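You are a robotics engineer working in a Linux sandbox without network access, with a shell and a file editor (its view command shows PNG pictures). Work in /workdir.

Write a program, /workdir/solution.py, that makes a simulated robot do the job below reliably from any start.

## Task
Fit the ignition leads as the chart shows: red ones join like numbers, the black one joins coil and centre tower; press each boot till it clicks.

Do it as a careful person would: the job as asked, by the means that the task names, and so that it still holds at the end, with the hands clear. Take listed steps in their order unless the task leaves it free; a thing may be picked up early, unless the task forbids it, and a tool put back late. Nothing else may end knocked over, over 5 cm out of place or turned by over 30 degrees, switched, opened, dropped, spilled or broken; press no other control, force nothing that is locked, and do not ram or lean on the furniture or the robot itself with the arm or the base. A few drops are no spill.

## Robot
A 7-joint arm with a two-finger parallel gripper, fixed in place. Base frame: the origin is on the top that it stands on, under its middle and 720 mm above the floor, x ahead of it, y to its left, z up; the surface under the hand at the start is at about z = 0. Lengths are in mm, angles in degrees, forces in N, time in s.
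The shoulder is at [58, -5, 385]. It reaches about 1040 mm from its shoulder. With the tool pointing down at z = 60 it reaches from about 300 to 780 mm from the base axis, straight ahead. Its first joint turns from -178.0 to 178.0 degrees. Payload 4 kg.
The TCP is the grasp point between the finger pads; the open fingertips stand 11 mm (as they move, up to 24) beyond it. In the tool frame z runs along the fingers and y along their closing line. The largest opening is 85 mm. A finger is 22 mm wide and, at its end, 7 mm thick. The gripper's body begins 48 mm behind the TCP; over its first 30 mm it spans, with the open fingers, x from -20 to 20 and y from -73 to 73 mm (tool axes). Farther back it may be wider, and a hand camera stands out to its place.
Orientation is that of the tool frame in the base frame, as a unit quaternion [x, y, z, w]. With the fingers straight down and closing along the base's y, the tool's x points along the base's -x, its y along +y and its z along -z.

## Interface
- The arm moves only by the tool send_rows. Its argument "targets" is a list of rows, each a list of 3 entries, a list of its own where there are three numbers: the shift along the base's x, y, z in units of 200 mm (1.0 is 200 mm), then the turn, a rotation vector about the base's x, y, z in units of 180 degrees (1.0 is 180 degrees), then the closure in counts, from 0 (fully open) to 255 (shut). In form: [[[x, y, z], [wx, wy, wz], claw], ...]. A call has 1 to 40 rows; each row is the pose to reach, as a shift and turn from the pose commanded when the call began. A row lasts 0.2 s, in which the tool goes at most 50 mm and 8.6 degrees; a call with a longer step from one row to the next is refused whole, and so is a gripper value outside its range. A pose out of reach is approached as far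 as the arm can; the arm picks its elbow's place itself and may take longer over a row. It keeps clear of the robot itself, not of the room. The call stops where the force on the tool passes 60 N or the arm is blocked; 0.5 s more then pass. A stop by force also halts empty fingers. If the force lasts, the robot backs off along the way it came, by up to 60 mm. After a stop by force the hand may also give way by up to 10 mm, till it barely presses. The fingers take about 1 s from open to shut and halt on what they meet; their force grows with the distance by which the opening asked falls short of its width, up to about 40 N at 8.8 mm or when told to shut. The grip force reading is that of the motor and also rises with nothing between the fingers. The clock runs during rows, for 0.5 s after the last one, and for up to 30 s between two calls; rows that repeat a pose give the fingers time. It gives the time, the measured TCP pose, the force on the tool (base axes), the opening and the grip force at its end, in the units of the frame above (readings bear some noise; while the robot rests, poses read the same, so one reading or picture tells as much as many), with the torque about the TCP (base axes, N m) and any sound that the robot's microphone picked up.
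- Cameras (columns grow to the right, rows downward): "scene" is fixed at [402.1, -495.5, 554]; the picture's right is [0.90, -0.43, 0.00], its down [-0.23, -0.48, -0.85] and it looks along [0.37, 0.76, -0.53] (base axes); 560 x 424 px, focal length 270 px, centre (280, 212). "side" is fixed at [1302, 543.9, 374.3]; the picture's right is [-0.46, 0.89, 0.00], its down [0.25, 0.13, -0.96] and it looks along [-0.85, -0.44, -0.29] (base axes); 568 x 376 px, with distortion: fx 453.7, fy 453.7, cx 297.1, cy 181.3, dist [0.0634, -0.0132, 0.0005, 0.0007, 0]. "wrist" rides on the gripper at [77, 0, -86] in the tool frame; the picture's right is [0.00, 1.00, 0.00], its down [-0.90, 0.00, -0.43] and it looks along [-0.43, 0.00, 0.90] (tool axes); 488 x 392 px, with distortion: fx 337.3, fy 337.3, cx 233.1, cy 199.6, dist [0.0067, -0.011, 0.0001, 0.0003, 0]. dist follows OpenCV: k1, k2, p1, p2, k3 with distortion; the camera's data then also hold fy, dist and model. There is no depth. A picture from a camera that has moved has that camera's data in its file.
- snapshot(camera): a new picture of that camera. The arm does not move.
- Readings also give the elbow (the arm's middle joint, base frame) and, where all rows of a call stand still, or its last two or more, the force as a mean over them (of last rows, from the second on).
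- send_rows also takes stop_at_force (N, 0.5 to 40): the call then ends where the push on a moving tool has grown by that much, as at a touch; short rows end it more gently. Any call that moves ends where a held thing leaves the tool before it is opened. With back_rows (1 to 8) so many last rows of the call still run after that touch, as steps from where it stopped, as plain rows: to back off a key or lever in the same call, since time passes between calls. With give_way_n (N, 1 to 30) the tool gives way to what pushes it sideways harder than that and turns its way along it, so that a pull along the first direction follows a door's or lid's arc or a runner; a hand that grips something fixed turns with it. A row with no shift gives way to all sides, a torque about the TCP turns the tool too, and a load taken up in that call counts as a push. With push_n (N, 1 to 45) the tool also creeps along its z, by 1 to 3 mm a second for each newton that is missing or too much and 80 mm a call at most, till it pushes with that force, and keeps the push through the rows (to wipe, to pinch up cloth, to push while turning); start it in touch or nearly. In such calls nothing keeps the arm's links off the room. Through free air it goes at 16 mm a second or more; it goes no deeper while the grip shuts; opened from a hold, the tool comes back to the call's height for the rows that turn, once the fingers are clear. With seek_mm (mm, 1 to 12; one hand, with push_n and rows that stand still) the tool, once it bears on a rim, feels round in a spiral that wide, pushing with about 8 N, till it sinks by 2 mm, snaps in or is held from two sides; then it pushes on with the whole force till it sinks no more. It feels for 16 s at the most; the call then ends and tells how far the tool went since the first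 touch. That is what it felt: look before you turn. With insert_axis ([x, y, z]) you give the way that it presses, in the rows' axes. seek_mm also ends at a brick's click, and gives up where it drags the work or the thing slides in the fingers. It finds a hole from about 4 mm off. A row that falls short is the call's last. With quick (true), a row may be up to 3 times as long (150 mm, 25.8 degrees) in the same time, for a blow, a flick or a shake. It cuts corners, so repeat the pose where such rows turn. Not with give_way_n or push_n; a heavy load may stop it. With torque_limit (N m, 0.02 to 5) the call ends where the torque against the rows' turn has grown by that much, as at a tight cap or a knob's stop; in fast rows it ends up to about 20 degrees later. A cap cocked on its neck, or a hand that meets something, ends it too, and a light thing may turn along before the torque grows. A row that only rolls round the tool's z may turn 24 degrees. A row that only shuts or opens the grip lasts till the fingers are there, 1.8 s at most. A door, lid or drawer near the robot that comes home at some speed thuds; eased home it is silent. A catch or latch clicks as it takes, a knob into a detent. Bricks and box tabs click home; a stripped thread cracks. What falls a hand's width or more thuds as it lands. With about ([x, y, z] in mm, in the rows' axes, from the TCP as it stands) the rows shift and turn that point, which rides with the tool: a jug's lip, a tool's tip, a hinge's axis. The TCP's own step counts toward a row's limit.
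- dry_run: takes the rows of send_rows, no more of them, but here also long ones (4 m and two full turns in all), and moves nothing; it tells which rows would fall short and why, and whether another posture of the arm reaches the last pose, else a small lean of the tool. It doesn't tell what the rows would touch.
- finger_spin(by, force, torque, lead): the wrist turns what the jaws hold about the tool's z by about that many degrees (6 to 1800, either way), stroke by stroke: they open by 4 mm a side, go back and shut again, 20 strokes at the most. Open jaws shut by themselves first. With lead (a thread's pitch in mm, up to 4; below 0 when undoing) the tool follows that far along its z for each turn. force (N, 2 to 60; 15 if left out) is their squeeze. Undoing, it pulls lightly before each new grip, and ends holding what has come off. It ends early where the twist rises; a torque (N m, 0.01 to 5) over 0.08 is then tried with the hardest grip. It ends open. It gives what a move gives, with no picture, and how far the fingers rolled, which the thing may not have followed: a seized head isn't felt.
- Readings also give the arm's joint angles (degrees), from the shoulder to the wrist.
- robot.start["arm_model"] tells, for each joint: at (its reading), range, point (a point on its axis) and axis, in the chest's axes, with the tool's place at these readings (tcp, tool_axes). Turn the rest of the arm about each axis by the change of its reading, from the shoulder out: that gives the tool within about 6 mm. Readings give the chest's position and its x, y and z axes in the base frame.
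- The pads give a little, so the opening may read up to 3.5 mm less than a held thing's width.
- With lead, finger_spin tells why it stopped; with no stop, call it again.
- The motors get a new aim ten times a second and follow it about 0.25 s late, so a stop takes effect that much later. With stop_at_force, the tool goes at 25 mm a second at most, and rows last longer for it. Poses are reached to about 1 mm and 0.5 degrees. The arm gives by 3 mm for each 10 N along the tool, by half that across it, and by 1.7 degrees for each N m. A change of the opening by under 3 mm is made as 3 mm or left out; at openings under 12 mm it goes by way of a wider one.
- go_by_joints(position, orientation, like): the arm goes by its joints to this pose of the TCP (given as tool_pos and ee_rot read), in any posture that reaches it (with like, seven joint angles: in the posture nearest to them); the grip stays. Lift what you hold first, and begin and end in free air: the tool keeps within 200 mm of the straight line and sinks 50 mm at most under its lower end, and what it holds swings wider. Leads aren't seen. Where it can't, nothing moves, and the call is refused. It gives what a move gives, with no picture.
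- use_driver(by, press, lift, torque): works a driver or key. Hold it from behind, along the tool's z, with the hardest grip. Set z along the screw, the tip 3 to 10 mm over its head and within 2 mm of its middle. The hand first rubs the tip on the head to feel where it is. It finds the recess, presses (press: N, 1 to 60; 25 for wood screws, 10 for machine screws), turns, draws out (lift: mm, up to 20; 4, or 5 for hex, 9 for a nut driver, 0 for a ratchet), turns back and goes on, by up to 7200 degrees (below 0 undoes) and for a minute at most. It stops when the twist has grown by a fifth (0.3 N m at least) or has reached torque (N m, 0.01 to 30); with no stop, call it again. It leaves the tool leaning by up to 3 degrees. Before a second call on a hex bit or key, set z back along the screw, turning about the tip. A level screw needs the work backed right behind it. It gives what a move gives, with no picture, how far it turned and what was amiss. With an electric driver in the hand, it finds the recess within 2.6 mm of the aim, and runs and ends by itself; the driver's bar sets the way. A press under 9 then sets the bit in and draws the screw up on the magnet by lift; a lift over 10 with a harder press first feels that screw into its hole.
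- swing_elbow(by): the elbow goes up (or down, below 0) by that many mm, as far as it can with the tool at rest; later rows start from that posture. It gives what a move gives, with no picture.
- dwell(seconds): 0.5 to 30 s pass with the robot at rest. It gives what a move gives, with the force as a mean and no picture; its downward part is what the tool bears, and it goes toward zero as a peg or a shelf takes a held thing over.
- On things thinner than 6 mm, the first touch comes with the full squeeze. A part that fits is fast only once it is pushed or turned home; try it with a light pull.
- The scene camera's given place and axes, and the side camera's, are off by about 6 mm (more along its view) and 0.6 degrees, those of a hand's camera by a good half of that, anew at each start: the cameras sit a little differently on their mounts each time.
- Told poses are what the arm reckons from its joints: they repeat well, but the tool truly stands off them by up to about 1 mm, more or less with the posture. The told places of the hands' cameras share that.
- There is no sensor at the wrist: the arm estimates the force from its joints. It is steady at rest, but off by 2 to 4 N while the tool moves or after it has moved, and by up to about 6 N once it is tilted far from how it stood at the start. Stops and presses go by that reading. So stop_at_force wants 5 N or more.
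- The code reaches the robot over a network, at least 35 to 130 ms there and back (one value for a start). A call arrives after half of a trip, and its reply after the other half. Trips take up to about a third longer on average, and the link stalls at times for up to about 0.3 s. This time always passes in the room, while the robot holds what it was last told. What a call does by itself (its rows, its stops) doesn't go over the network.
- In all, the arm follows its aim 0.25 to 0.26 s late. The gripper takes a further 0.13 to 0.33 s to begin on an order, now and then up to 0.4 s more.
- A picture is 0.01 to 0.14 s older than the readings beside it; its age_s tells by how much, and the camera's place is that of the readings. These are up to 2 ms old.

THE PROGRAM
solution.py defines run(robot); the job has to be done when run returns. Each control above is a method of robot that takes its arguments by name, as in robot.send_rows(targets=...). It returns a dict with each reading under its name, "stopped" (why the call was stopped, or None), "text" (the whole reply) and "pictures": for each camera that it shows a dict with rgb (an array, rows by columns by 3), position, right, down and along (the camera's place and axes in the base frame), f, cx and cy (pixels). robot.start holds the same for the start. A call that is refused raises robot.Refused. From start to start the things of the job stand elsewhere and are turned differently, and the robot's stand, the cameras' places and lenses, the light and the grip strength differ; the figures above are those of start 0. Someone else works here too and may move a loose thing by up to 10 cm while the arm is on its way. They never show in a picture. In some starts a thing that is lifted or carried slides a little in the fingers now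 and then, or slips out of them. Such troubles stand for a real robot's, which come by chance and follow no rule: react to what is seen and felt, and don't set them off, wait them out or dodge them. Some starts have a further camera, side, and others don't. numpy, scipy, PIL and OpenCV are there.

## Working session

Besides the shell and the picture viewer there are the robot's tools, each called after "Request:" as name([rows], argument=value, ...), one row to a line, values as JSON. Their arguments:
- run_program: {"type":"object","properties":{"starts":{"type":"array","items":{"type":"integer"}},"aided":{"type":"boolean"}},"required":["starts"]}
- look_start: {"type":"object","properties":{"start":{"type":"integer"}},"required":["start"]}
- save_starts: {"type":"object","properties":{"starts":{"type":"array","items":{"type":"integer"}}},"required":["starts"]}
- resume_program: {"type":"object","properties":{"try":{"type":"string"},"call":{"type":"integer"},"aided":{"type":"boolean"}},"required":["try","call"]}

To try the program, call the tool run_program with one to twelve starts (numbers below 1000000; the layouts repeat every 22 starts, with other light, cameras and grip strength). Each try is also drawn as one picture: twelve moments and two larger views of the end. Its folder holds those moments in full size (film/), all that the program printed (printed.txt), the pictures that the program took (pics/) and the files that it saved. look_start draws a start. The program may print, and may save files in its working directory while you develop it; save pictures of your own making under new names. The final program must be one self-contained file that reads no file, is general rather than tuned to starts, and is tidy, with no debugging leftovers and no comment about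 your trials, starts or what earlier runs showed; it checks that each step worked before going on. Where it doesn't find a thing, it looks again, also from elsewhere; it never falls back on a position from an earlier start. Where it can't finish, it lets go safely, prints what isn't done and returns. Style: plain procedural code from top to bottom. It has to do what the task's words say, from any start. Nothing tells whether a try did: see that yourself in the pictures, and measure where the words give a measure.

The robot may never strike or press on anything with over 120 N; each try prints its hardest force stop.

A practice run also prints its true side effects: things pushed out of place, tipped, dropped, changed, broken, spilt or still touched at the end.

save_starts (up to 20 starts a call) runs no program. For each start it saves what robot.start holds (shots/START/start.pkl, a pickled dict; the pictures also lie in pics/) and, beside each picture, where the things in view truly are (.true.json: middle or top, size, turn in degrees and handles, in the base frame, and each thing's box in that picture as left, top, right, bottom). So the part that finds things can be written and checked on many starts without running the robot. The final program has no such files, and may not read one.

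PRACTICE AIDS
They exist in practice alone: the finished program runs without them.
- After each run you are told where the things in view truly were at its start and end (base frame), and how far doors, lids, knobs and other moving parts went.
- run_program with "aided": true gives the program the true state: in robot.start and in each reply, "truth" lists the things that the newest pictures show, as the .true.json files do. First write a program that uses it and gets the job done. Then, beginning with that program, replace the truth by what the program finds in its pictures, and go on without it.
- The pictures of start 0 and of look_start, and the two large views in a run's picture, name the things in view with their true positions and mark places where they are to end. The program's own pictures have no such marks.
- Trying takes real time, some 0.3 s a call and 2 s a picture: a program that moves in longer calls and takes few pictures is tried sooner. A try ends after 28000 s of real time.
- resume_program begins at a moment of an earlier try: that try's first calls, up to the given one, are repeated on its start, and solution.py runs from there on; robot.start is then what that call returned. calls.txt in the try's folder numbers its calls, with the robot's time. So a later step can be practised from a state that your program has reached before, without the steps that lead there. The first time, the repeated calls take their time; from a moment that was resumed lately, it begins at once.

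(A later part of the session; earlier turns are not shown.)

```bash
cd /workdir && cat src/a_base.py
```

```text
"""Fit four red ignition leads and the black coil lead, pressing each boot on till it clicks.

Lengths are in mm and angles in degrees. Board frame: the origin is on the bench under the middle
of the distributor cap, u runs from the plugs to the coil, v from the front to the chart.
"""
from types import SimpleNamespace

import cv2
import numpy as np
from scipy.optimize import least_squares
from scipy.spatial import cKDTree
from scipy.spatial.transform import Rotation

UP = np.array([0.0, 0.0, 1.0])
TOOL_DOWN = np.diag([1.0, -1.0, -1.0])

# The engine board, in its own frame.
TERMINALS = {
    "plug 1": (-340, 0, 94), "plug 2": (-268, 0, 94), "plug 3": (-196, 0, 94), "plug 4": (-124, 0, 94),
    "tower 1": (-23.3, -23.3, 113), "tower 2": (23.3, -23.3, 113),
    "tower 3": (-23.3, 23.3, 113), "tower 4": (23.3, 23.3, 113),
    "centre tower": (0, 0, 121), "coil": (145, 0, 129)}
# From the back of the cap to its front, so that no fitted boot stands in the hand's way.
PAIRS = [("tower 4", "plug 4"), ("tower 3", "plug 3"), ("centre tower", "coil"), ("tower 2", "plug 2"), ("tower 1", "plug 1")]
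PLATE_TOP = 8.5
LABELS = [(u, -48, 12) for u in (-340, -268, -196, -124)] + [(u, v, 10) for u in (-54.5, 54.5) for v in (-48, 48)]
BOXES = [((-405, -62, 0), (211, 62, PLATE_TOP)), ((-377, -29, 0), (-89, 29, 42))]
CYLINDERS = [(0, 0, 47, 35, 86), (0, 0, 28, 0, 35), (145, 0, 28, 0, 102)]

# The robot's own stand, in the base frame.
STAND_BOXES = [((-97, -125, 58), (118, 218, 102))]
STAND_CYLINDERS = [(0, 0, 112, 0, 60), (-60, 175, 35, 100, 1200), (60, 0, 60, 100, 440)]


# ---------------------------------------------------------------- geometry

def norm(v):
    return np.sqrt((v * v).sum(-1))


def unit(v):
    v = np.asarray(v, float)
    return v / np.maximum(norm(v), 1e-9)[..., None]


def wrap(angle):
    return (angle + 180) % 360 - 180


def turn(rotvec):
    rotvec = np.asarray(rotvec, float)
    return Rotation.from_rotvec(rotvec.reshape(-1, 3)).as_matrix().reshape(rotvec.shape[:-1] + (3, 3))


def turn_between(r_from, r_to):
    r = r_to @ np.swapaxes(r_from, -1, -2)
    return Rotation.from_matrix(r.reshape(-1, 3, 3)).as_rotvec().reshape(r.shape[:-2] + (3,))


def apply(r, v):
    return (r @ v[..., None])[..., 0]


def yawed(angle):
    return turn(np.radians(angle)[..., None] * UP)


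def across(axis):
    """Two unit vectors square to the axis and to each other; the first is level."""
    first = unit(np.cross(axis, [1e-4, 2e-4, 1.0]))
    return first, np.cross(axis, first)


def grid(*ranges):
    return np.stack(np.meshgrid(*ranges, indexing="ij"), -1).reshape(-1, len(ranges)).astype(float)


def to_base(job, points):
    return np.asarray(points, float) @ job.axes.T + job.origin


def to_board(job, points):
    return (points - job.origin) @ job.axes


def lean_and_roll(r):
    """Split a tool orientation into its lean from straight down and its roll about the vertical."""
    axis = np.cross(-UP, r[..., 2])
    lean = unit(axis) * np.arctan2(norm(axis), -r[..., 2, 2])[..., None]
    x = apply(turn(-lean), r[..., 0])
    return lean, np.degrees(np.arctan2(x[..., 1], x[..., 0]))


def sweep(p0, r0, p1, r1, steps, long_way=0):
    """Poses from one (left out) to another; the steps make the first axis."""
    (lean0, roll0), (lean1, roll1) = lean_and_roll(r0), lean_and_roll(r1)
    roll = wrap(roll1 - roll0)
    roll = roll - 360 * np.sign(roll) * long_way
    shape = np.broadcast_shapes(p0.shape[:-1], p1.shape[:-1], roll.shape)
    t = (np.arange(1, steps + 1) / steps).reshape((-1,) + (1,) * len(shape)) + np.zeros(shape)
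    return (p0 + t[..., None] * (p1 - p0),
            turn(lean0 + t[..., None] * (lean1 - lean0)) @ yawed(roll0 + t * roll) @ TOOL_DOWN)


# ---------------------------------------------------------------- the arm

def read_arm(start):
    model = start["arm_model"]
    chest, axes = np.array(start["chest position"]), unit(model["axis"])
    skews = np.array([np.cross(np.eye(3), a) for a in axes])
    limits = np.array(model["range"])
    limits[1, 0] = -25  # the upper arm is not to lean back toward the wall
    return SimpleNamespace(at=np.array(model["at"]), limits=limits, axes=axes, skews=skews,
                           points=np.array(model["point"]) + chest, tcp=np.array(model["tcp"]) + chest,
                           tool=np.array(model["tool_axes"]).T)


def forward(arm, joints):
    """Tool pose, joint points and joint axes for many postures."""
    change = np.radians(joints - arm.at)[..., None, None]
    turns = np.eye(3) + np.sin(change) * arm.skews + (1 - np.cos(change)) * (arm.skews @ arm.skews)
    r, points, axes = turns[:, 0], [np.broadcast_to(arm.points[0], (len(joints), 3))], [turns[:, 0] @ arm.axes[0]]
    for j in range(1, 7):
        points.append(points[-1] + r @ (arm.points[j] - arm.points[j - 1]))
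        axes.append(r @ arm.axes[j])
        r = r @ turns[:, j]
    return points[-1] + r @ (arm.tcp - arm.points[6]), r @ arm.tool, np.stack(points, 1), np.stack(axes, 1)


def follow(arm, joints, ps, rs):
    """Predict the arm along paths, as it moves its joints least. Gives the last postures, the
    least room to a joint limit (below 0 when out of reach) and points on the upper arm and forearm."""
    joints = joints + np.zeros((ps.shape[1], 7))
    room, links = np.full(len(joints), 99.0), []
    for p_want, r_want in zip(ps, rs):
        for _ in range(3):
            p, r, points, axes = forward(arm, joints)
            error = np.concatenate([(p_want - p) / 1000, np.cross(r, r_want, axis=1).sum(2) / 2], 1)
            rates = np.concatenate([np.cross(axes, p[:, None] - points) / 1000, axes], 2)
            step = apply(rates, np.linalg.solve(np.swapaxes(rates, 1, 2) @ rates + 2e-5 * np.eye(6), error[..., None])[..., 0])
            joints = joints + np.degrees(step / np.maximum(1, np.abs(step).max(1, keepdims=True) / 0.4))
        room = np.minimum(room, np.minimum(joints - arm.limits[:, 0], arm.limits[:, 1] - joints).min(1))
        room[norm(error[:, :3]) > 0.006] = -50
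        links.append(np.stack([points[:, 2], points[:, 3], (points[:, 3] + points[:, 5]) / 2], 1))
    return joints, room, np.array(links)


def note_reply(job, reply):
    job.reply = reply
    job.joints = np.array(reply["joint angles"])
    job.at = np.array(reply["tool_pos"])
    job.at_r = Rotation.from_quat(reply["ee_rot"]).as_matrix()
    job.force = np.array(reply.get("mean force", reply["contact_force"]))
    job.heard = "snap" in reply["text"] or "click" in reply["text"]
    return not reply["stopped"] and "out of reach" not in reply["text"]


def rows_for(job, ps, rs):
    count = float(np.clip(round(254 - 3 * job.opening), 0, 255)) if job.opening > 0 else 255.0
    return [[((p - job.p) / 200).tolist(), (turn_between(job.r, r) / np.pi).tolist(), count] for p, r in zip(ps, rs)]


def send(job, ps, rs, **options):
    """Run through these poses, a row each. False if the arm was stopped or fell short."""
    while len(ps):
        far = np.flatnonzero(norm(turn_between(job.r, rs[:40])) > 2.9)
        n = far[0] if len(far) else min(40, len(ps))
        if not note_reply(job, job.robot.send_rows(targets=rows_for(job, ps[:n], rs[:n]), **options)):
            job.p, job.r = job.at, job.at_r
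            return False
        job.p, job.r, ps, rs = ps[n - 1], rs[n - 1], ps[n:], rs[n:]
    return True


def glide(job, waypoints, pace=1.0, long_way=0, **options):
    """Move through (position, orientation) waypoints at a share of the top speed, and settle."""
    p, r, ps, rs = job.p, job.r, [], []
    for k, (p_next, r_next) in enumerate(waypoints):
        way = long_way if k == 0 else 0
        swing = np.degrees(norm(turn_between(*[np.concatenate([r[None], sweep(p, r, p_next, r_next, 24, way)[1]])[s]
                                               for s in (slice(0, -1), slice(1, None))]))).max() * 24
        leg = sweep(p, r, p_next, r_next, int(max(norm(p_next - p) / 48, swing / 8.3) / pace) + 1, way)
        ps.append(leg[0])
        rs.append(leg[1])
        p, r = p_next, r_next
    return send(job, np.concatenate(ps + [p[None]]), np.concatenate(rs + [r[None]]), **options)


def shift(job, by, pace=1.0, **options):
    return glide(job, [(job.p + by, job.r)], pace, **options)


def set_fingers(job, opening):
    job.opening = opening
    send(job, np.array([job.p] * 2), np.array([job.r] * 2))


# ---------------------------------------------------------------- pictures

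def as_view(picture):
    dist = picture.get("dist")
    return SimpleNamespace(rgb=picture["rgb"], eye=np.array(picture["position"], float),
                           axes=np.stack([picture["right"], picture["down"], picture["along"]], 1),
                           focal=(picture["f"], picture.get("fy", picture["f"])), centre=(picture["cx"], picture["cy"]),
                           dist=[0, 0, 0, 0] if dist is None else [float(k) for k in dist])


def remounted(view, error):
    """The view with its camera shifted (mm) and turned (mrad) in its own axes."""
    return SimpleNamespace(**{**vars(view), "eye": view.eye + view.axes @ error[:3],
                              "axes": view.axes @ turn(error[3:] / 1000)})


def project(view, points, kind=np.float32):
    """Pixel columns, rows and depths of points."""
    local = (points.reshape(-1, 3) - view.eye).astype(kind) @ view.axes.astype(kind)
    depth = np.maximum(local[:, 2], 1e-3)
    x, y = local[:, 0] / depth, local[:, 1] / depth
    k1, k2, p1, p2 = view.dist[:4]
    r2 = np.minimum(x * x + y * y, 2)
    gain = 1 + r2 * (k1 + k2 * r2)
    x, y = x * gain + 2 * p1 * x * y + p2 * (r2 + 2 * x * x), y * gain + p1 * (r2 + 2 * y * y) + 2 * p2 * x * y
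    return [a.reshape(points.shape[:-1]) for a in (view.focal[0] * x + view.centre[0], view.focal[1] * y + view.centre[1], depth)]


def lookup(image, cols, rows, outside=0.0):
    """Values of an image between its pixels."""
    count = cols.size
    maps = np.zeros((2, (count // 1024 + 1) * 1024), np.float32)
    maps[0, :count], maps[1, :count] = cols.ravel(), rows.ravel()
    maps = np.clip(maps, -9, 9999).reshape(2, -1, 1024)
    values = cv2.remap(image, maps[0], maps[1], cv2.INTER_LINEAR, borderValue=(outside,) * 4)
    return values.reshape((-1,) + image.shape[2:])[:count].reshape(cols.shape + image.shape[2:])


def sample(view, image, points, outside=0.0):
    return lookup(image, *project(view, points)[:2], outside)


def ramp(value, zero, one):
    return np.clip((value - zero) / (one - zero), 0, 1)


def channels(view, blur=0.6):
    return cv2.split(cv2.GaussianBlur(view.rgb.astype(np.float32), (0, 0), blur) + 4)


def rough_colours(view):
    """How blue, how yellow and how red or brown each pixel is, from 0 to 1."""
    r, g, b = channels(view)
    return (ramp(b / r, 1.35, 1.75) * ramp(b / g, 1.05, 1.2),
            ramp(g / b, 1.25, 1.5) * ramp(r / g, 0.95, 1.05) * ramp(r / g, 1.9, 1.7),
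            ramp(r / g, 1.55, 1.85) * ramp(g / b, 1.9, 1.6))


def camera_pose(job, eye, target, top):
    """Tool pose that puts the hand camera at eye, looking at target, with `top` up in the picture."""
    along = unit(target - eye)
    right = unit(np.cross(along, top))
    r = np.stack([right, np.cross(along, right), along], -1) @ job.camera_r.T
    return eye - r @ job.camera_p, r


# ---------------------------------------------------------------- finding the board

def search_board(views):
    """Best match of a blue plate with a brown cap on a yellow bench: (score, x, y, yaw)."""
    cell = 8
    xs, ys = np.meshgrid(np.arange(-900, 1100, cell), np.arange(-1000, 1000, cell))
    plane = np.stack([xs, ys, np.full(xs.shape, PLATE_TOP)], -1)
    plate_like, cap_like = 0, 0
    for view in views:
        blue, yellow, brown = rough_colours(view)
        plate_like = plate_like + sample(view, blue - yellow / 2, plane)
        cap_like = cap_like + sample(view, brown, plane + 66 * UP)
    a, b = np.meshgrid(*[np.arange(-56, 57) * cell] * 2)
    disc = np.float32(np.hypot(a, b) < 40)
    cap_like = cv2.filter2D(cap_like, -1, disc / disc.sum())
    best = (-9, 0, 0, 0)
    for yaw in range(0, 360, 3):
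        c, s = np.cos(np.radians(yaw)), np.sin(np.radians(yaw))
        u, v = a * c + b * s, b * c - a * s
        beyond = np.maximum(np.abs(u + 97) - 308, np.abs(v) - 62)
        bare = np.float32((beyond < 0) & ((u > -85) | (np.abs(v) > 30)) & (np.hypot(u, v) > 45))
        rim = np.float32((beyond > 4) & (beyond < 36))
        score = cv2.filter2D(plate_like, -1, bare / bare.sum() - rim / rim.sum()) + 0.6 * cap_like
        k = score.argmax()
        best = max(best, (score.flat[k], xs.flat[k], ys.flat[k], yaw))
    return best


def place_board(job, x, y, yaw):
    job.origin, job.axes, job.yaw = np.array([x, y, 0.0]), yawed(yaw), yaw


def board_depth(job, eye, rays):
    """How far along each ray the first part of the board lies, in lengths of that ray."""
    eye, rays = to_board(job, eye), (rays @ job.axes + 1e-9).astype(np.float32)
    depth = np.full(rays.shape[:-1], 1e5, np.float32)
    flat = (rays[..., :2] ** 2).sum(-1)
    for low, high in BOXES[1:]:
        ends = np.float32(low - eye) / rays, np.float32(high - eye) / rays
        enter, leave = np.minimum(*ends).max(-1), np.maximum(*ends).min(-1)
        depth = np.where((enter < leave) & (enter > 0), np.minimum(depth, enter), depth)
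    for u, v, radius, low, high in CYLINDERS + [(u, v, 6, 0, z) for u, v, z in TERMINALS.values()]:
        offset = np.float32((u, v) - eye[:2])
        middle = rays[..., :2] @ offset / flat
        chord = np.sqrt(np.maximum(middle ** 2 - (offset @ offset - radius ** 2) / flat, 0))
        ends = np.float32(low - eye[2]) / rays[..., 2], np.float32(high - eye[2]) / rays[..., 2]
        enter, leave = np.maximum(middle - chord, np.minimum(*ends)), np.minimum(middle + chord, np.maximum(*ends))
        depth = np.where((enter < leave) & (enter > 0), np.minimum(depth, enter), depth)
    return depth


def hidden(job, view, points):
    return board_depth(job, view.eye, points - view.eye) < 0.99
```

```bash
cd /workdir && cat src/e_work.py
```

```text
# ---------------------------------------------------------------- moving and looking

# Places of the hand, and pairs of a camera place and what it looks at, in the board frame.
HOME = (-80, -200, 420)
SURVEY = [((130, -150, 530), (0, -100, 20)), ((-90, -20, 610), (-90, -90, 0)),
          ((-300, -150, 530), (-170, -100, 20)), ((-90, -380, 450), (-90, -90, 50))]
SECOND_SURVEY = [((120, -300, 480), (60, -60, 40)), ((-290, -300, 480), (-260, -60, 40)), ((-90, -200, 640), (-90, -40, 0))]
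LABEL_VIEWS = [((20, -60, 350), (-20, -10, 0), -30), ((-10, -200, 280), (-40, 0, 40), -90), ((-200, -60, 350), (-150, -10, 0), -150)]


def steer(job, waypoints, pace):
    """Go through waypoints, feeling the way wherever the hand passes close to something rigid."""
    for waypoint in waypoints:
        centres, radii = hand_at(*trail_of((job.p, job.r), [waypoint], 10), max(job.opening, 17))
        guard = {"stop_at_force": 20} if (room_round(job, centres) - radii).min() < 12 else {}
        if not glide(job, [waypoint], pace, **guard):
            return False
    return True


def travel(job, p, r):
    """Move through free air, rolling the hand whichever way suits the joints."""
    rooms = [follow(job.arm, job.joints, *sweep(job.p, job.r, p[None], r[None], 24, way))[1][0] for way in (0, 1)]
    return glide(job, [(p, r)], long_way=int(rooms[0] < 5 and rooms[1] > rooms[0] + 5))


def go_home(job):
    """Rise, go above the loose leads, open the hand and take up an easy posture."""
    p, r = to_base(job, HOME), yawed(job.yaw - 90) @ TOOL_DOWN
    if job.p[2] < 330:
        steer(job, [(np.r_[0.7 * job.p[:2] + 0.3 * p[:2], 350], sweep(job.p, job.r, p, r, 3)[1][0])], 0.7)
    job.opening = 85
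    travel(job, p, r)
    easy = np.array([[bearing(p - (60, 0, 0)), 30, 0, 90, 0, 60, 0]])
    p0, r0 = forward(job.arm, easy)[:2]
    easy = follow(job.arm, easy, *sweep(p0, r0, p[None], r0, 10))[0][0]
    easy[6] = wrap(job.yaw - 90 - lean_and_roll(r0)[1][0])
    if np.abs(job.joints - easy).max() > 15:
        try:
            note_reply(job, job.robot.go_by_joints(position=p.tolist(), orientation=Rotation.from_matrix(r).as_quat().tolist(),
                                                   like=easy.tolist()))
            job.p, job.r = job.at, job.at_r
        except job.robot.Refused:
            pass


def snap(job):
    return as_view(job.robot.snapshot(camera="wrist")["pictures"]["wrist"])


def look(job):
    return find_colours(job, remounted(snap(job), job.mount_error))


def aim(job, eye, target, top=-90):
    """Point the hand camera at a place on the board, from as near to `eye` as the arm easily gets."""
    eye, target = to_base(job, eye), to_base(job, target)
    inward, turned = grid(np.arange(-180, 241, 30), (0, -25, 25, -50, 50)).T
    eyes = eye - np.outer(inward, unit(np.r_[eye[:2] - (60, 0), 0]))
    targets = target - np.outer(inward / 4, unit(np.r_[target[:2] - (60, 0), 0]))
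    p, r = camera_pose(job, eyes, targets, yawed(job.yaw + top + turned)[..., 0])
    cost = path_cost(job, NO_CABLES, job.joints, (job.p, job.r), [(p, r)], 85, 20)[0]
    k = np.argmin(np.abs(inward) + 3 * np.abs(turned) + 40 * cost)
    glide(job, [(p[k], r[k])])


def survey(job, places):
    views = []
    for place in places:
        aim(job, *place)
        views.append(look(job))
    return views


def places_round(point):
    """Camera places that show a point on the board from three sides, clear of the fingers."""
    u, v, z = np.clip(point, (-520, -330, 0), (380, 160, 150))
    return [((u + du, v + dv, 470), (u, v + 50, z)) for du, dv in ((-120, -90), (0, -240), (120, -90))]


def find_board(job):
    """Find the board, and measure it and the hand camera. False if it can't be found."""
    views = [as_view(picture) for picture in job.robot.start["pictures"].values()]
    shift(job, UP * (HOME[2] - job.p[2]))
    for attempt in range(3):
        score, *place = search_board(views)
        if score > 0.6:
            place_board(job, *place)
            go_home(job)
            raw = []
            for place in LABEL_VIEWS + SURVEY:
                aim(job, *place)
                raw.append(snap(job))
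            if calibrate(job, raw):
                read_light(job, [remounted(view, job.mount_error) for view in raw])
                return True
        for angle in (-70, -35, 0, 35, 70):
            travel(job, yawed(angle) @ (400 + 60 * attempt, 0, 500), yawed(angle) @ TOOL_DOWN)
            views.append(snap(job))
    return False


# ---------------------------------------------------------------- taking a boot

def side_views(job, cables, boot):
    """From in front of a boot, swing the hand round it to each side as far as is free, and look."""
    front, views = (job.p, job.r), []
    for side in (-1, 1):
        angles = np.array((28, 20, 12))
        swings = turn(np.outer(np.radians(side * angles), boot.axis))
        p, r = boot.mouth + swings @ (front[0] - boot.mouth), swings @ front[1]
        cost = path_cost(job, cables, job.joints, front, [(p, r)], job.opening, 5)[0] - angles / 8
        k = cost.argmin()
        if cost[k] < 2 and steer(job, [(p[k], r[k])], 0.8):
            views.append(look(job))
        steer(job, [front], 0.8)
    return views


def free_side(job, views, boot):
    """The level direction, square to a boot, in which least lies beside it."""
    sides = np.outer((-1, 1), across(boot.axis)[0])
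    back, out, down = grid(np.arange(5, 45, 5), (13, 16, 20, 26, 32), (0, 4)).T
    clutter = []
    for side in sides:
        points = boot.mouth - np.outer(back, boot.axis) + np.outer(out, side) - np.outer(down, UP)
        taken = np.maximum(*[thickness(views, colour, points) for colour in CABLE]) > 0
        clutter.append(((taken | (room_round(job, points) < 2)) / out).sum())
    return sides[np.argmin(clutter)]


def look_closely(job, scene, grasp):
    """Go in front of the chosen boot, measure it from near and correct the grasp. False if it isn't there."""
    boot, job.opening = grasp.boot, grasp.opening
    far, near = way_in(grasp.p, grasp.r, grasp.inward)[:2]
    if not (glide(job, [far], long_way=grasp.long_way) and steer(job, [near], 0.6)):
        return False
    views = side_views(job, cables_beside(scene, boot), boot) + [look(job)]
    views += scene.views if len(views) < 2 else []
    starts = boot.mouth + 5 * np.r_[np.zeros((2, 3)), np.eye(3), -np.eye(3)]
    mouths, axes, _ = fit_boots(views, boot.colour, starts, np.tile(boot.axis, (len(starts), 1)), 2.0, 4.0)
    mouths, axes, scores = fit_boots(views, boot.colour, mouths, axes, 0.9, 1.2)
    k = scores.argmax()
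    if scores[k] < 0.45 or norm(mouths[k] - boot.mouth) > 25 or axes[k] @ boot.axis < 0.8:
        return False
    boot.mouth, boot.axis, boot.score = mouths[k], axes[k], scores[k]
    rest_on_bench(boot)
    grasp.inward = unit(grasp.inward - (grasp.inward @ boot.axis) * boot.axis)
    grasp.r = grip_frame(boot.axis, grasp.inward, np.array(grasp.slant))
    grasp.p = boot.mouth - grasp.r @ grasp.mouth
    grasp.opening = min(OPENINGS, key=lambda opening: finger_cost(views, grasp.p, grasp.r, grasp.inward, opening))
    grasp.free_side = free_side(job, views, boot)
    return True


def holding(job):
    return 14.5 < job.reply["width"] < 19.5


def draw_aside(job, grasp):
    """With a finger resting on a lead that lies alongside, push the boot clear of that lead."""
    start = job.at - grasp.inward
    nudge(job, start)
    set_fingers(job, 20)
    glide(job, [(start + 22 * grasp.free_side, job.r)], 0.12, stop_at_force=12)
    moved = ((job.at - start) @ grasp.free_side) * grasp.free_side
    grasp.p, grasp.boot.mouth = grasp.p + moved, grasp.boot.mouth + moved


def take(job, grasp):
    """Close the fingers on the boot, and note how it lies in them. False if they didn't get it."""
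    if grasp.opening != job.opening:
        set_fingers(job, grasp.opening)
    if not steer(job, [(grasp.p - 20 * grasp.inward, grasp.r)], 0.5):
        return False
    lag = job.p - job.at
    for attempt in range(2):
        glide(job, [(grasp.p + lag, grasp.r)], 0.15, stop_at_force=9)
        short = (grasp.p - job.at) @ grasp.inward
        if short < min(2.5, grasp.depth - 2.5):
            mouth, axis = (grasp.boot.mouth - job.at) @ job.at_r, grasp.boot.axis @ job.at_r
            job.mouth, job.slant = mouth * (1, 0, 1), np.degrees(np.arctan2(axis[2], axis[0]))
            set_fingers(job, 0)
            return holding(job)
        if attempt or short > grasp.depth + 3:
            break
        draw_aside(job, grasp)
    return False


# ---------------------------------------------------------------- pressing it on

SEARCH = [(0, 0), (3, 0), (-3, 0), (6, 0), (-6, 0), (0, 3), (0, -3), (3, 3.5), (-3, -3.5), (3, -3.5), (-3, 3.5), (9, 0), (-9, 0)]


def nudge(job, p):
    """One short step, then stand still for a steady force reading."""
    return send(job, np.array([p] * 3), np.array([job.r] * 3))


def press(job, seat):
    """Press the boot straight down from above a terminal. Gives "home", "beside" or "stuck"."""
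    steer(job, [(seat + (SEATED + 5) * UP, job.r)], 0.3)
    nudge(job, job.p + (seat - job.at) * (1, 1, 0))
    rest, side = job.force, job.p[:2]
    for step in range(16):
        nudge(job, np.r_[side, job.p[2] - (8 if step == 0 else 4)])
        push, depth = job.force - rest, seat[2] + SEATED - job.at[2]
        if job.heard and depth > 10:
            return "home"
        if push[2] > 9 and depth < 8 or depth > SEATED + 9 and push[2] < 15:
            return "beside"
        if push[2] > 44:
            break
        if depth > 6:
            side = side + np.clip(0.15 * push[:2], -1.5, 1.5)
    return "stuck"


def carry(job, grasp, waypoints, pace):
    """Take the held boot through waypoints, and note the way back. False if it is stopped or lost."""
    for waypoint in waypoints:
        grasp.way_back.insert(0, (job.p, job.r))
        if not (steer(job, [waypoint], pace) and holding(job)):
            return False
    return True


def fit(job, plan):
    """Carry the held boot to its terminal and press it till it clicks."""
    seat, r = seat_pose(job, plan.name, plan.heading, np.array(job.slant), job.mouth)
    if not carry(job, plan.grasp, way_up(job.p, job.r), 0.4):
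        return False
    if not carry(job, plan.grasp, way_to_seat(job, job.p, job.r, seat, r, plan.trail if plan.hangs_free else None, plan.early), 0.6):
        return False
    ahead = yawed(job.yaw + plan.heading)
    for along, aside in SEARCH:
        if press(job, seat + ahead @ (along, aside, 0)) == "home":
            return True
        glide(job, [(np.r_[job.at[:2], seat[2] + SEATED + 8], r)], 0.2)
        if not holding(job):
            break
    return False


def let_go(job, plan):
    """Open the fingers round the fitted boot and back away, on the side away from its cable."""
    glide(job, [(job.at + 0.5 * UP, job.r)], 0.2)
    set_fingers(job, RELEASE_OPENING)
    cable_side = np.sign(yawed(job.yaw + plan.trail)[:, 0] @ job.r[:, 1])
    steer(job, way_out(job.p, job.r, 0 if plan.lead.ends[0].on else -40 * cable_side), 0.6)


def put_back(job, grasp):
    """Lay the boot, if it is still held, back where it was taken, and draw the open hand away."""
    if holding(job) and grasp.way_back:
        for waypoint in grasp.way_back[:-1]:
            steer(job, [waypoint], 0.5)
        glide(job, [(grasp.p + 6 * UP, grasp.r)], 0.4, stop_at_force=9)
    set_fingers(job, 30)
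    steer(job, [(job.p + 30 * UP - 70 * job.r[:, 2], job.r)], 0.5)


def fetch_tail(job, scene, lead):
    """Bring the free end of a half fitted lead to the front by its cable, never pulling hard."""
    plan = plan_swing(job, scene, lead)
    if plan.cost > WORST_PLAN:
        return
    job.opening = 45
    if glide(job, plan.way[:1]) and steer(job, plan.way[1:2], 0.4):
        set_fingers(job, 0)
        if 3 < job.reply["width"] < 12:
            for waypoint in plan.way[2:-1]:
                if not glide(job, [waypoint], 0.5, stop_at_force=12):
                    break
    set_fingers(job, 45)
    steer(job, [(job.p - 110 * job.r[:, 2], job.r)], 0.5)


# ---------------------------------------------------------------- the job

def next_pair(job):
    """The pair of terminals to work on: one that is half done comes first. None if none is left."""
    left = [pair for pair in PAIRS if not job.fitted >= set(pair) and job.misses[pair] < 9]
    return min(left, key=job.fitted.isdisjoint, default=None)


def plan_next(job, scene, pair):
    """A plan for one more end of this pair, or None; and the leads that it was chosen from."""
    anchor = next((name for name in pair if name in job.fitted), None)
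    leads = [lead for lead in scene.leads if lead.colour == colour_for(pair[0]) and lead.ends[0].on == anchor]
    names = [name for name in pair if name != anchor and (anchor or name != "coil")]
    return plan_fit(job, scene, leads, names) if leads else None, leads


def fit_next(job, views, pair):
    """Take a boot and press it on one terminal of the pair. False if that didn't work."""
    scene = read_scene(job, views)
    plan, leads = plan_next(job, scene, pair)
    if not plan or plan.cost > WORST_PLAN / 2 or plan.grasp.boot.score < 0.65 or job.misses[pair] > 1:
        spot = plan.grasp.boot.mouth if plan else leads[0].cable[-1] if leads and job.misses[pair] % 2 == 0 else None
        views = views + survey(job, SECOND_SURVEY if spot is None else places_round(to_board(job, spot)))
        go_home(job)
        scene = read_scene(job, views)
        plan, leads = plan_next(job, scene, pair)
    if not plan or plan.cost > WORST_PLAN or job.misses[pair] % 5 == 4:
        if leads and leads[0].ends[0].on and job.misses[pair]:
            fetch_tail(job, scene, leads[0])
        return False
    if look_closely(job, scene, plan.grasp) and take(job, plan.grasp) and fit(job, plan):
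        job.clicked.add(plan.name)
        job.fitted.add(plan.name)
        job.failures, job.misses[pair] = [], 0
        let_go(job, plan)
        return True
    job.failures.append(plan.grasp)
    put_back(job, plan.grasp)
    return False


def run(robot):
    job = SimpleNamespace(robot=robot, arm=read_arm(robot.start), opening=85, clicked=set(), fitted=set(), failures=[],
                          misses=dict.fromkeys(PAIRS, 0))
    note_reply(job, robot.start)
    job.p, job.r = job.at, job.at_r
    camera = as_view(robot.start["pictures"]["wrist"])
    job.camera_p, job.camera_r = job.r.T @ (camera.eye - job.p), job.r.T @ camera.axes
    if not find_board(job):
        print("Not done: the engine board wasn't found, so no lead is fitted.")
        return
    for _ in range(40):
        go_home(job)
        views = survey(job, SURVEY if next_pair(job) else SECOND_SURVEY)
        for name in job.clicked:
            bare = is_bare(job, views, name)
            if bare is not None:
                job.fitted = job.fitted - {name} if bare else job.fitted | {name}
        pair = next_pair(job)
        if not pair:
            break
        if not fit_next(job, views, pair):
            job.misses[pair] += 1
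    go_home(job)
    missing = [name for pair in PAIRS for name in pair if name not in job.fitted]
    print("Not done: no boot is fitted on " + ", ".join(missing) + "." if missing else "All five leads are fitted.")
```

```bash
cd /workdir && cat src/d_plan.py
```

```text
# ---------------------------------------------------------------- planning a grasp and a fit

# A boot is held with the fingers leaning toward its mouth, so that the cable passes the hand.
# Each lean is given with how much it is disliked.
SLANTS = {45: 0, 35: 1, 55: 1.5, 25: 2, 15: 4}
OPENINGS = (30, 26, 23)
RELEASE_OPENING = 24
CARRY_HEIGHT = 138
# Board angles: the way the hand faces at a terminal, and the way the short lead is swung so
# that its free end comes to rest against the red leads over the plugs.
HEADINGS = np.arange(0, 181, 10.0)
TRAILS = (-165, -145)
TAIL_REACH = 380
WORST_PLAN = 90


def stacked(items, *keys):
    return [np.array([getattr(item, key) for item in items]) for key in keys]


def bearing(v):
    return np.degrees(np.arctan2(v[..., 1], v[..., 0]))


def hand_at(p, r, opening):
    """Centres and radii of spheres that stand for the hand at poses; the fingers come first."""
    half, tip = opening / 2, finger_tip(opening)
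    finger = [(x, half + 3.5, tip - 3.5, 3.5) for x in (-8, 0, 8)] + [(x, half + 4.5, tip - 10, 4.5) for x in (-7, 7)]
    finger += [(x, half + 7, tip - back, 7) for x in (-4, 4) for back in (18, 30)]
    finger += [(0, half + 16, -25, 16), (0, 40 + opening / 7, -48, 20), (0, 45 + opening / 12, -70, 20), (55, 22, -148, 28)]
    body = [(0, 0, -66, 22), (-44, 0, -99, 22), (50, 0, -100, 18), (80, 0, -95, 25)] + [(0, 0, z, 44) for z in range(-115, -330, -50)]
    spheres = np.array([(x, side * y, z, radius) for x, y, z, radius in finger for side in (-1, 1)] + body)
    return p[..., None, :] + np.swapaxes(r @ spheres[:, :3].T, -1, -2), spheres[:, 3]


def hand_cost(job, cables, p, r, opening, margin=0.0):
    """What it costs to put the hand at poses: much for nearing rigid things, less for brushing cables."""
    centres, radii = hand_at(p, r, opening)
    rigid = np.maximum(0, margin + 0.35 * radii - (room_round(job, centres) - radii)) / (0.35 * radii + margin + 1)
    soft = np.maximum(0, 8 - (cables.query(centres, distance_upper_bound=55)[0] - radii)) / (8 + radii)
    return 60 * rigid.max(-1) ** 2 + 10 * soft.max(-1) ** 2 + 0.7 * (soft ** 2).sum(-1)


def finger_cost(views, p, r, inward, opening):
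    """What it costs to bring the fingertips down round a boot and close them, by the leads seen in their way."""
    centres, radii = hand_at(p - np.multiply.outer((0, 9), inward), r, opening)
    tips = np.stack([centres, hand_at(p - np.multiply.outer((0, 9), inward), r, 20)[0]])[..., :10, :]
    thick = np.maximum(*[thickness(views, colour, tips.reshape(-1, 3)) for colour in CABLE]).reshape(tips.shape[:-1])
    in_way, caught = np.clip(thick[0] + radii[:10] + 2, 0, 8), np.clip(thick[1] + 3, 0, 6)
    return 0.3 * np.maximum(in_way, caught).max((0, -1)) ** 2 + (30 - opening) / 5


def trail_of(start, waypoints, step, long_way=0):
    """Poses through waypoints, so close that no part of the hand moves by much more than a step."""
    legs = []
    for (p0, r0), (p1, r1) in zip([start] + waypoints, waypoints):
        way = long_way and not legs
        length = np.max(norm(p1 - p0) + 120 * (5 if way else norm(turn_between(r0, r1))))
        legs.append(sweep(p0, r0, p1, r1, int(length / step) + 1, way))
    return [np.concatenate(part) for part in zip(*legs)]


def path_cost(job, cables, joints, start, waypoints, opening, margin, long_way=0):
    """Cost of going through waypoints, from the room for the hand, the arm and its joints; and the last postures."""
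    ps, rs = trail_of(start, waypoints, 14 + 2 * margin, long_way)
    joints, room, links = follow(job.arm, joints, ps, rs)
    arm = np.maximum(0, 70 - cables.query(links, distance_upper_bound=70)[0]).max((0, 2)) / 70
    low = np.maximum(0, 75 - room_round(job, links[:, :, 1:])).max((0, 2)) / 20
    hand = hand_cost(job, cables, ps, rs, opening, margin).max(0)
    return hand + 12 * arm ** 2 + 10 * low ** 2 + (np.maximum(0, 16 - room) / 4) ** 2 + 40 * (room < 2), joints


def grip_frame(axis, inward, slant):
    """Tool orientation for a boot: the fingers come along `inward`, leaning toward the mouth by `slant`."""
    c, s = np.cos(np.radians(slant))[..., None], np.sin(np.radians(slant))[..., None]
    x, z = c * axis - s * inward, s * axis + c * inward
    return np.stack([x, np.cross(z, x), z], -1)


def held_mouth(slant, depth):
    """Where a boot's mouth lies in the tool frame when the fingers' corners reach that far past its axis."""
    c, s = np.cos(np.radians(slant)), np.sin(np.radians(slant))
    along = 22 + (np.minimum(depth * c / s, (22 - depth * s) / c) - depth * s / c) / 2
    return np.stack([-11 + depth * s + along * c, 0 * c, 23 - depth * c + along * s], -1)


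def line_of(lead):
    """Points along a whole lead, boots included."""
    cable = [lead.cable[:-1] + t * np.diff(lead.cable, axis=0) for t in (0, 0.5)]
    return np.concatenate(cable + [end.mouth - np.outer(np.arange(5, 50, 5), end.axis) for end in lead.ends])


def cables_apart_from(scene, points):
    return cKDTree(scene.high[cKDTree(points).query(scene.high)[0] > 16])


def cables_beside(scene, boot):
    return cables_apart_from(scene, boot.mouth - np.outer(np.arange(0, 70, 5), boot.axis))


def lies_on(upper, lower):
    """Whether one lead lies across another, from 0 to 1, by their heights round the crossing."""
    lines = line_of(upper), line_of(lower)
    gaps = norm(lines[0][:, None, :2] - lines[1][:, :2])
    if upper is lower or gaps.min() > 6:
        return 0
    crossing = lines[0][gaps.min(1).argmin(), :2]
    heights = [np.average(line[:, 2], weights=(1e-3 + (gap > 12)) * np.exp(-(norm(line[:, :2] - crossing) / 70) ** 2))
               for line, gap in zip(lines, (gaps.min(1), gaps.min(0)))]
    return ramp(heights[0] - heights[1], -2, 3)


def way_in(p, r, inward):
    return [(p - 150 * r[..., 2] + 50 * UP, r), (p - 80 * r[..., 2], r), (p - 20 * inward, r), (p, r)]


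def way_up(p, r):
    return [(p + UP * np.clip(110 - p[..., 2:], 30, 85), r)]


def way_to_seat(job, p, r, seat, seat_r, trail=None, early=0):
    """From above a grasp to above a terminal, by way of the front. With `trail`, a lead that hangs
    free is swung to that side; the hand then rolls round its boot, early or while standing it upright."""
    over = seat + UP * (CARRY_HEIGHT + 32 - np.minimum(seat[..., 2:], 132))
    before = over - 60 * unit(seat_r[..., 2] * (1, 1, 0))
    stage = to_board(job, 0.6 * before + 0.4 * p)
    stage[..., 1] = np.minimum(stage[..., 1], -130)
    if trail is None:
        return [(to_base(job, stage), sweep(p, r, before, seat_r, 5)[1][2]), (before, seat_r), (over, seat_r)]
    stage[..., 2] = before[..., 2] + 30
    hinge = np.cross(UP, yawed(job.yaw + trail)[..., 0])
    roll = wrap(job.yaw + trail - bearing(seat_r[..., 2]))
    return [(before + t * (to_base(job, stage) - before),
             turn(np.asarray(t ** (1 - 0.7 * early))[..., None] * np.pi / 4 * hinge) @ yawed(t ** (1 + early) * roll) @ seat_r)
            for t in (1, 0.7, 0.3, 0)] + [(over, seat_r)]


def way_out(seat, r, aside=0):
    back = seat - 55 * unit(r[..., 2] + 0.4 * unit(r[..., 2] * (1, 1, 0)))
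    return [(back, r), (back - 70 * r[..., 2] + aside * r[..., 1] + 20 * UP, r)]


def seat_pose(job, name, heading, slant, mouth):
    """Tool pose with the held boot pressed home; the hand comes along the heading."""
    r = grip_frame(-UP, yawed(job.yaw + heading)[..., 0], slant)
    return boot_on(job, name).mouth - apply(r, mouth), r


def list_grasps(job, scene, boot, count):
    """The best ways to set the fingers round a boot, each unlike the others."""
    roll, slant, depth = grid(np.arange(-180, 180, 12), list(SLANTS), (6.5, 4.5)).T
    first, second = across(boot.axis)
    inward = np.outer(np.sin(np.radians(roll)), first) + np.outer(np.cos(np.radians(roll)), second)
    r, mouth = grip_frame(boot.axis, inward, slant), held_mouth(slant, depth)
    p = boot.mouth - apply(r, mouth)
    fingers = np.array([finger_cost(scene.views, p, r, inward, opening) for opening in OPENINGS])
    cost = (np.array([SLANTS[s] for s in slant]) + 3 * (depth < 6) + 3 * (1 - np.cos(np.radians(roll))) * norm(boot.axis[:2])
            + 30 * np.maximum(0, r[:, 2, 2] + 0.5) + fingers.min(0) + 30 * max(0, 0.75 - boot.score))
    for failed in job.failures:
        cost += (norm(boot.mouth - failed.boot.mouth) < 15) * (5 + 10 * (r[:, :, 2] @ failed.r[:, 2] > 0.97))
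    rough = cost + hand_cost(job, cables_beside(scene, boot), p, r, 28)
    keep = []
    for k in np.argsort(rough):
        if len(keep) < count and all(slant[k] != slant[j] or abs(wrap(roll[k] - roll[j])) > 20 for j in keep):
            keep.append(k)
    return [SimpleNamespace(boot=boot, p=p[k], r=r[k], inward=inward[k], slant=slant[k], mouth=mouth[k], depth=depth[k],
                            opening=OPENINGS[fingers[:, k].argmin()], cost=cost[k], way_back=[]) for k in keep]


def reach_grasps(job, scene, boot, count):
    """The best grasps of a boot with the cost of getting there, either way round, and the arm's posture there."""
    grasps, cables, reached = list_grasps(job, scene, boot, 2 * count), cables_beside(scene, boot), []
    far, near, *close = way_in(*stacked(grasps, "p", "r", "inward"))
    for long_way in (0, 1):
        coming, joints = path_cost(job, cables, job.joints, (job.p, job.r), [far, near], 30, 8, long_way)
        closing, joints = path_cost(job, cables, joints, near, close, 28, 0)
        reached += [SimpleNamespace(**{**vars(grasp), "cost": grasp.cost + cost + 2 * long_way}, long_way=long_way, joints=posture)
                    for grasp, cost, posture in zip(grasps, coming + closing, joints)]
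    return sorted(reached, key=lambda grasp: grasp.cost)[:count]


def tail_cost(job, tail):
    """How awkward a place on the board is for a loose end: it should lie in front, on the bench and in reach."""
    reach = norm(to_base(job, tail)[..., :2] - (60, 0))
    beyond = [(300 - reach) / 25, (reach - 720) / 25, (-225 - tail[..., 1]) / 15, (tail[..., 1] + 130) / 35,
              (np.abs(tail[..., 0] + 90) - 300) / 25]
    return (np.maximum(0, beyond) ** 2).sum(0)


def list_seats(job, lead, grasp, name, cables):
    """Ways to stand the hand at a terminal with this grasp, costed by how the cable would then lie."""
    terminal = np.array(TERMINALS[name], float)
    far = to_board(job, next((end.mouth for end in lead.ends if end is not grasp.boot), lead.cable[-1]))
    hangs_free = lead.colour == "black" and not lead.ends[0].on
    heading, trail, early = (grid(HEADINGS, TRAILS, (0, 1)) if hangs_free else grid(HEADINGS, [bearing(far - terminal)], [0])).T
    seats, rs = seat_pose(job, name, heading, np.array(grasp.slant), grasp.mouth)
    from_hand = np.abs(wrap(trail - heading - 180))
    cost = grasp.cost + ((heading - 90) / 50) ** 2 + hand_cost(job, cables, seats - 2 * UP, rs, RELEASE_OPENING, 1)
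    wanted = 64 if len(lead.ends) == 2 else 90
    cost += (np.maximum(0, wanted - from_hand) / (10 if lead.ends[0].on and lead.colour == "red" else 6)) ** 2
    if lead.ends[0].on:
        swing = wrap(trail - 90) - wrap(bearing(far - to_board(job, grasp.boot.mouth)) - 90)
        twist = wrap(lean_and_roll(rs)[1] - lean_and_roll(grasp.r)[1]) - swing
        cost += (twist / 90) ** 2
    elif not hangs_free:
        cost += tail_cost(job, terminal + TAIL_REACH * yawed(trail)[..., 0])
    return [SimpleNamespace(lead=lead, grasp=grasp, name=name, hangs_free=hangs_free, heading=heading[k], trail=trail[k],
                            early=early[k], seat=seats[k], seat_r=rs[k], cost=cost[k]) for k in range(len(cost))]


def lead_cost(scene, lead):
    """A lead that hangs over the bench's edge is taken before it can slide off. Others are best
    taken from the top of the heap, and first those that crowd the black one."""
    if lead.ends[0].on:
        return 0
    if np.count_nonzero(lead.cable[:, 2] < -12) > 3 and lead.ends[0].score > 0.7:
        return -100
    cost = 8 * (len(lead.ends) < 2) + 16 * sum(lies_on(other, lead) for other in scene.leads)
    for other in scene.leads:
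        if other.colour == "black" and other is not lead:
            gaps = [norm(line_of(lead) - end.mouth + 25 * end.axis).min() for end in other.ends]
            cost -= 5 * lies_on(lead, other) + 7 * ramp(np.array(gaps), 40, 20).sum()
    return cost


def plan_fit(job, scene, leads, names):
    """The cheapest way to take a loose boot of one of these leads and press it on one of these terminals."""
    options, best = [], None
    cables = cables_apart_from(scene, np.concatenate([line_of(lead) for lead in leads]))
    for lead in leads:
        for boot in [end for end in lead.ends if not end.on]:
            for grasp in reach_grasps(job, scene, boot, 4 if len(leads) > 1 else 9):
                grasp.cost += lead_cost(scene, lead)
                options += [option for name in names for option in list_seats(job, lead, grasp, name, cables)]
    options.sort(key=lambda option: option.cost)
    for batch in [options[k:k + 60] for k in range(0, min(len(options), 900), 60)]:
        if best and batch[0].cost > best.cost:
            break
        p, r, joints = stacked([option.grasp for option in batch], "p", "r", "joints")
        seat, seat_r, trail, early, costs = stacked(batch, "seat", "seat_r", "trail", "early", "cost")
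        lift = way_up(p, r)
        carry = way_to_seat(job, *lift[0], seat, seat_r, trail if batch[0].hangs_free else None, early)
        carrying, joints = path_cost(job, cables, joints, (p, r), lift + carry, 17, 2)
        leaving, _ = path_cost(job, cables, joints, (seat, seat_r), way_out(seat, seat_r), RELEASE_OPENING, 0)
        for option, cost in zip(batch, costs + carrying + leaving):
            option.cost = cost
        best = min(batch + [best or batch[0]], key=lambda option: option.cost)
    return best


def plan_swing(job, scene, lead):
    """How to take a half fitted lead by its cable, and swing its free end up, round and down in front."""
    terminal, pivot = np.array(TERMINALS[lead.ends[0].on]), lead.ends[0].mouth + 80 * UP
    goals = np.array([TRAILS[1]]) if lead.colour == "black" else np.arange(10, 60, 5.0) - (70 if terminal[0] < -100 else 180)
    tails = terminal + TAIL_REACH * yawed(goals)[..., 0]
    lying = cKDTree(np.concatenate([line_of(other) for other in scene.leads if other is not lead] + [[(0, 0, 9999)]])[:, :2])
    goal = goals[np.argmin(tail_cost(job, tails) + np.maximum(0, 5 - lying.query(to_base(job, tails)[:, :2])[0] / 10))]
    swing = wrap(goal + 90) - wrap(bearing(lead.cable[-1] - pivot) - job.yaw + 90)
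    hinge = unit(np.cross(lead.cable[-1] - pivot, UP))
    moves = [yawed(share * swing) @ turn(np.radians(rise) * hinge)
             for rise, share in [(20, 0)] + [(40, share) for share in np.linspace(0, 1, 6)] + [(20, 1), (3, 1)]]

    share, roll, slant, sign = grid((0.5, 0.6, 0.7), np.arange(-75, 76, 25), (-25, 0, 25), (-1, 1)).T
    k = np.int32(share * len(lead.cable))
    axis = unit(lead.cable[k + 2] - lead.cable[k - 2]) * sign[:, None]
    first, second = across(axis)
    r = grip_frame(axis, np.sin(np.radians(roll))[:, None] * first + np.cos(np.radians(roll))[:, None] * second, slant)
    p = lead.cable[k] - 8 * r[..., 2]
    way = [(p - 130 * r[..., 2], r), (p, r)] + [(pivot + (p - pivot) @ move.T, move @ r) for move in moves]
    way.append((way[-1][0] - 110 * way[-1][1][..., 2], way[-1][1]))
    cost = path_cost(job, cables_apart_from(scene, line_of(lead)), job.joints, (job.p, job.r), way, 45, 4)[0]
    cost += 20 * np.abs(share - 0.65) + (roll / 50) ** 2 + (slant / 25) ** 2 + 30 * np.maximum(0, r[:, 2, 2] + 0.4)
    best = cost.argmin()
    return SimpleNamespace(way=[(p[best], r[best]) for p, r in way], cost=cost[best], swing=swing)
```

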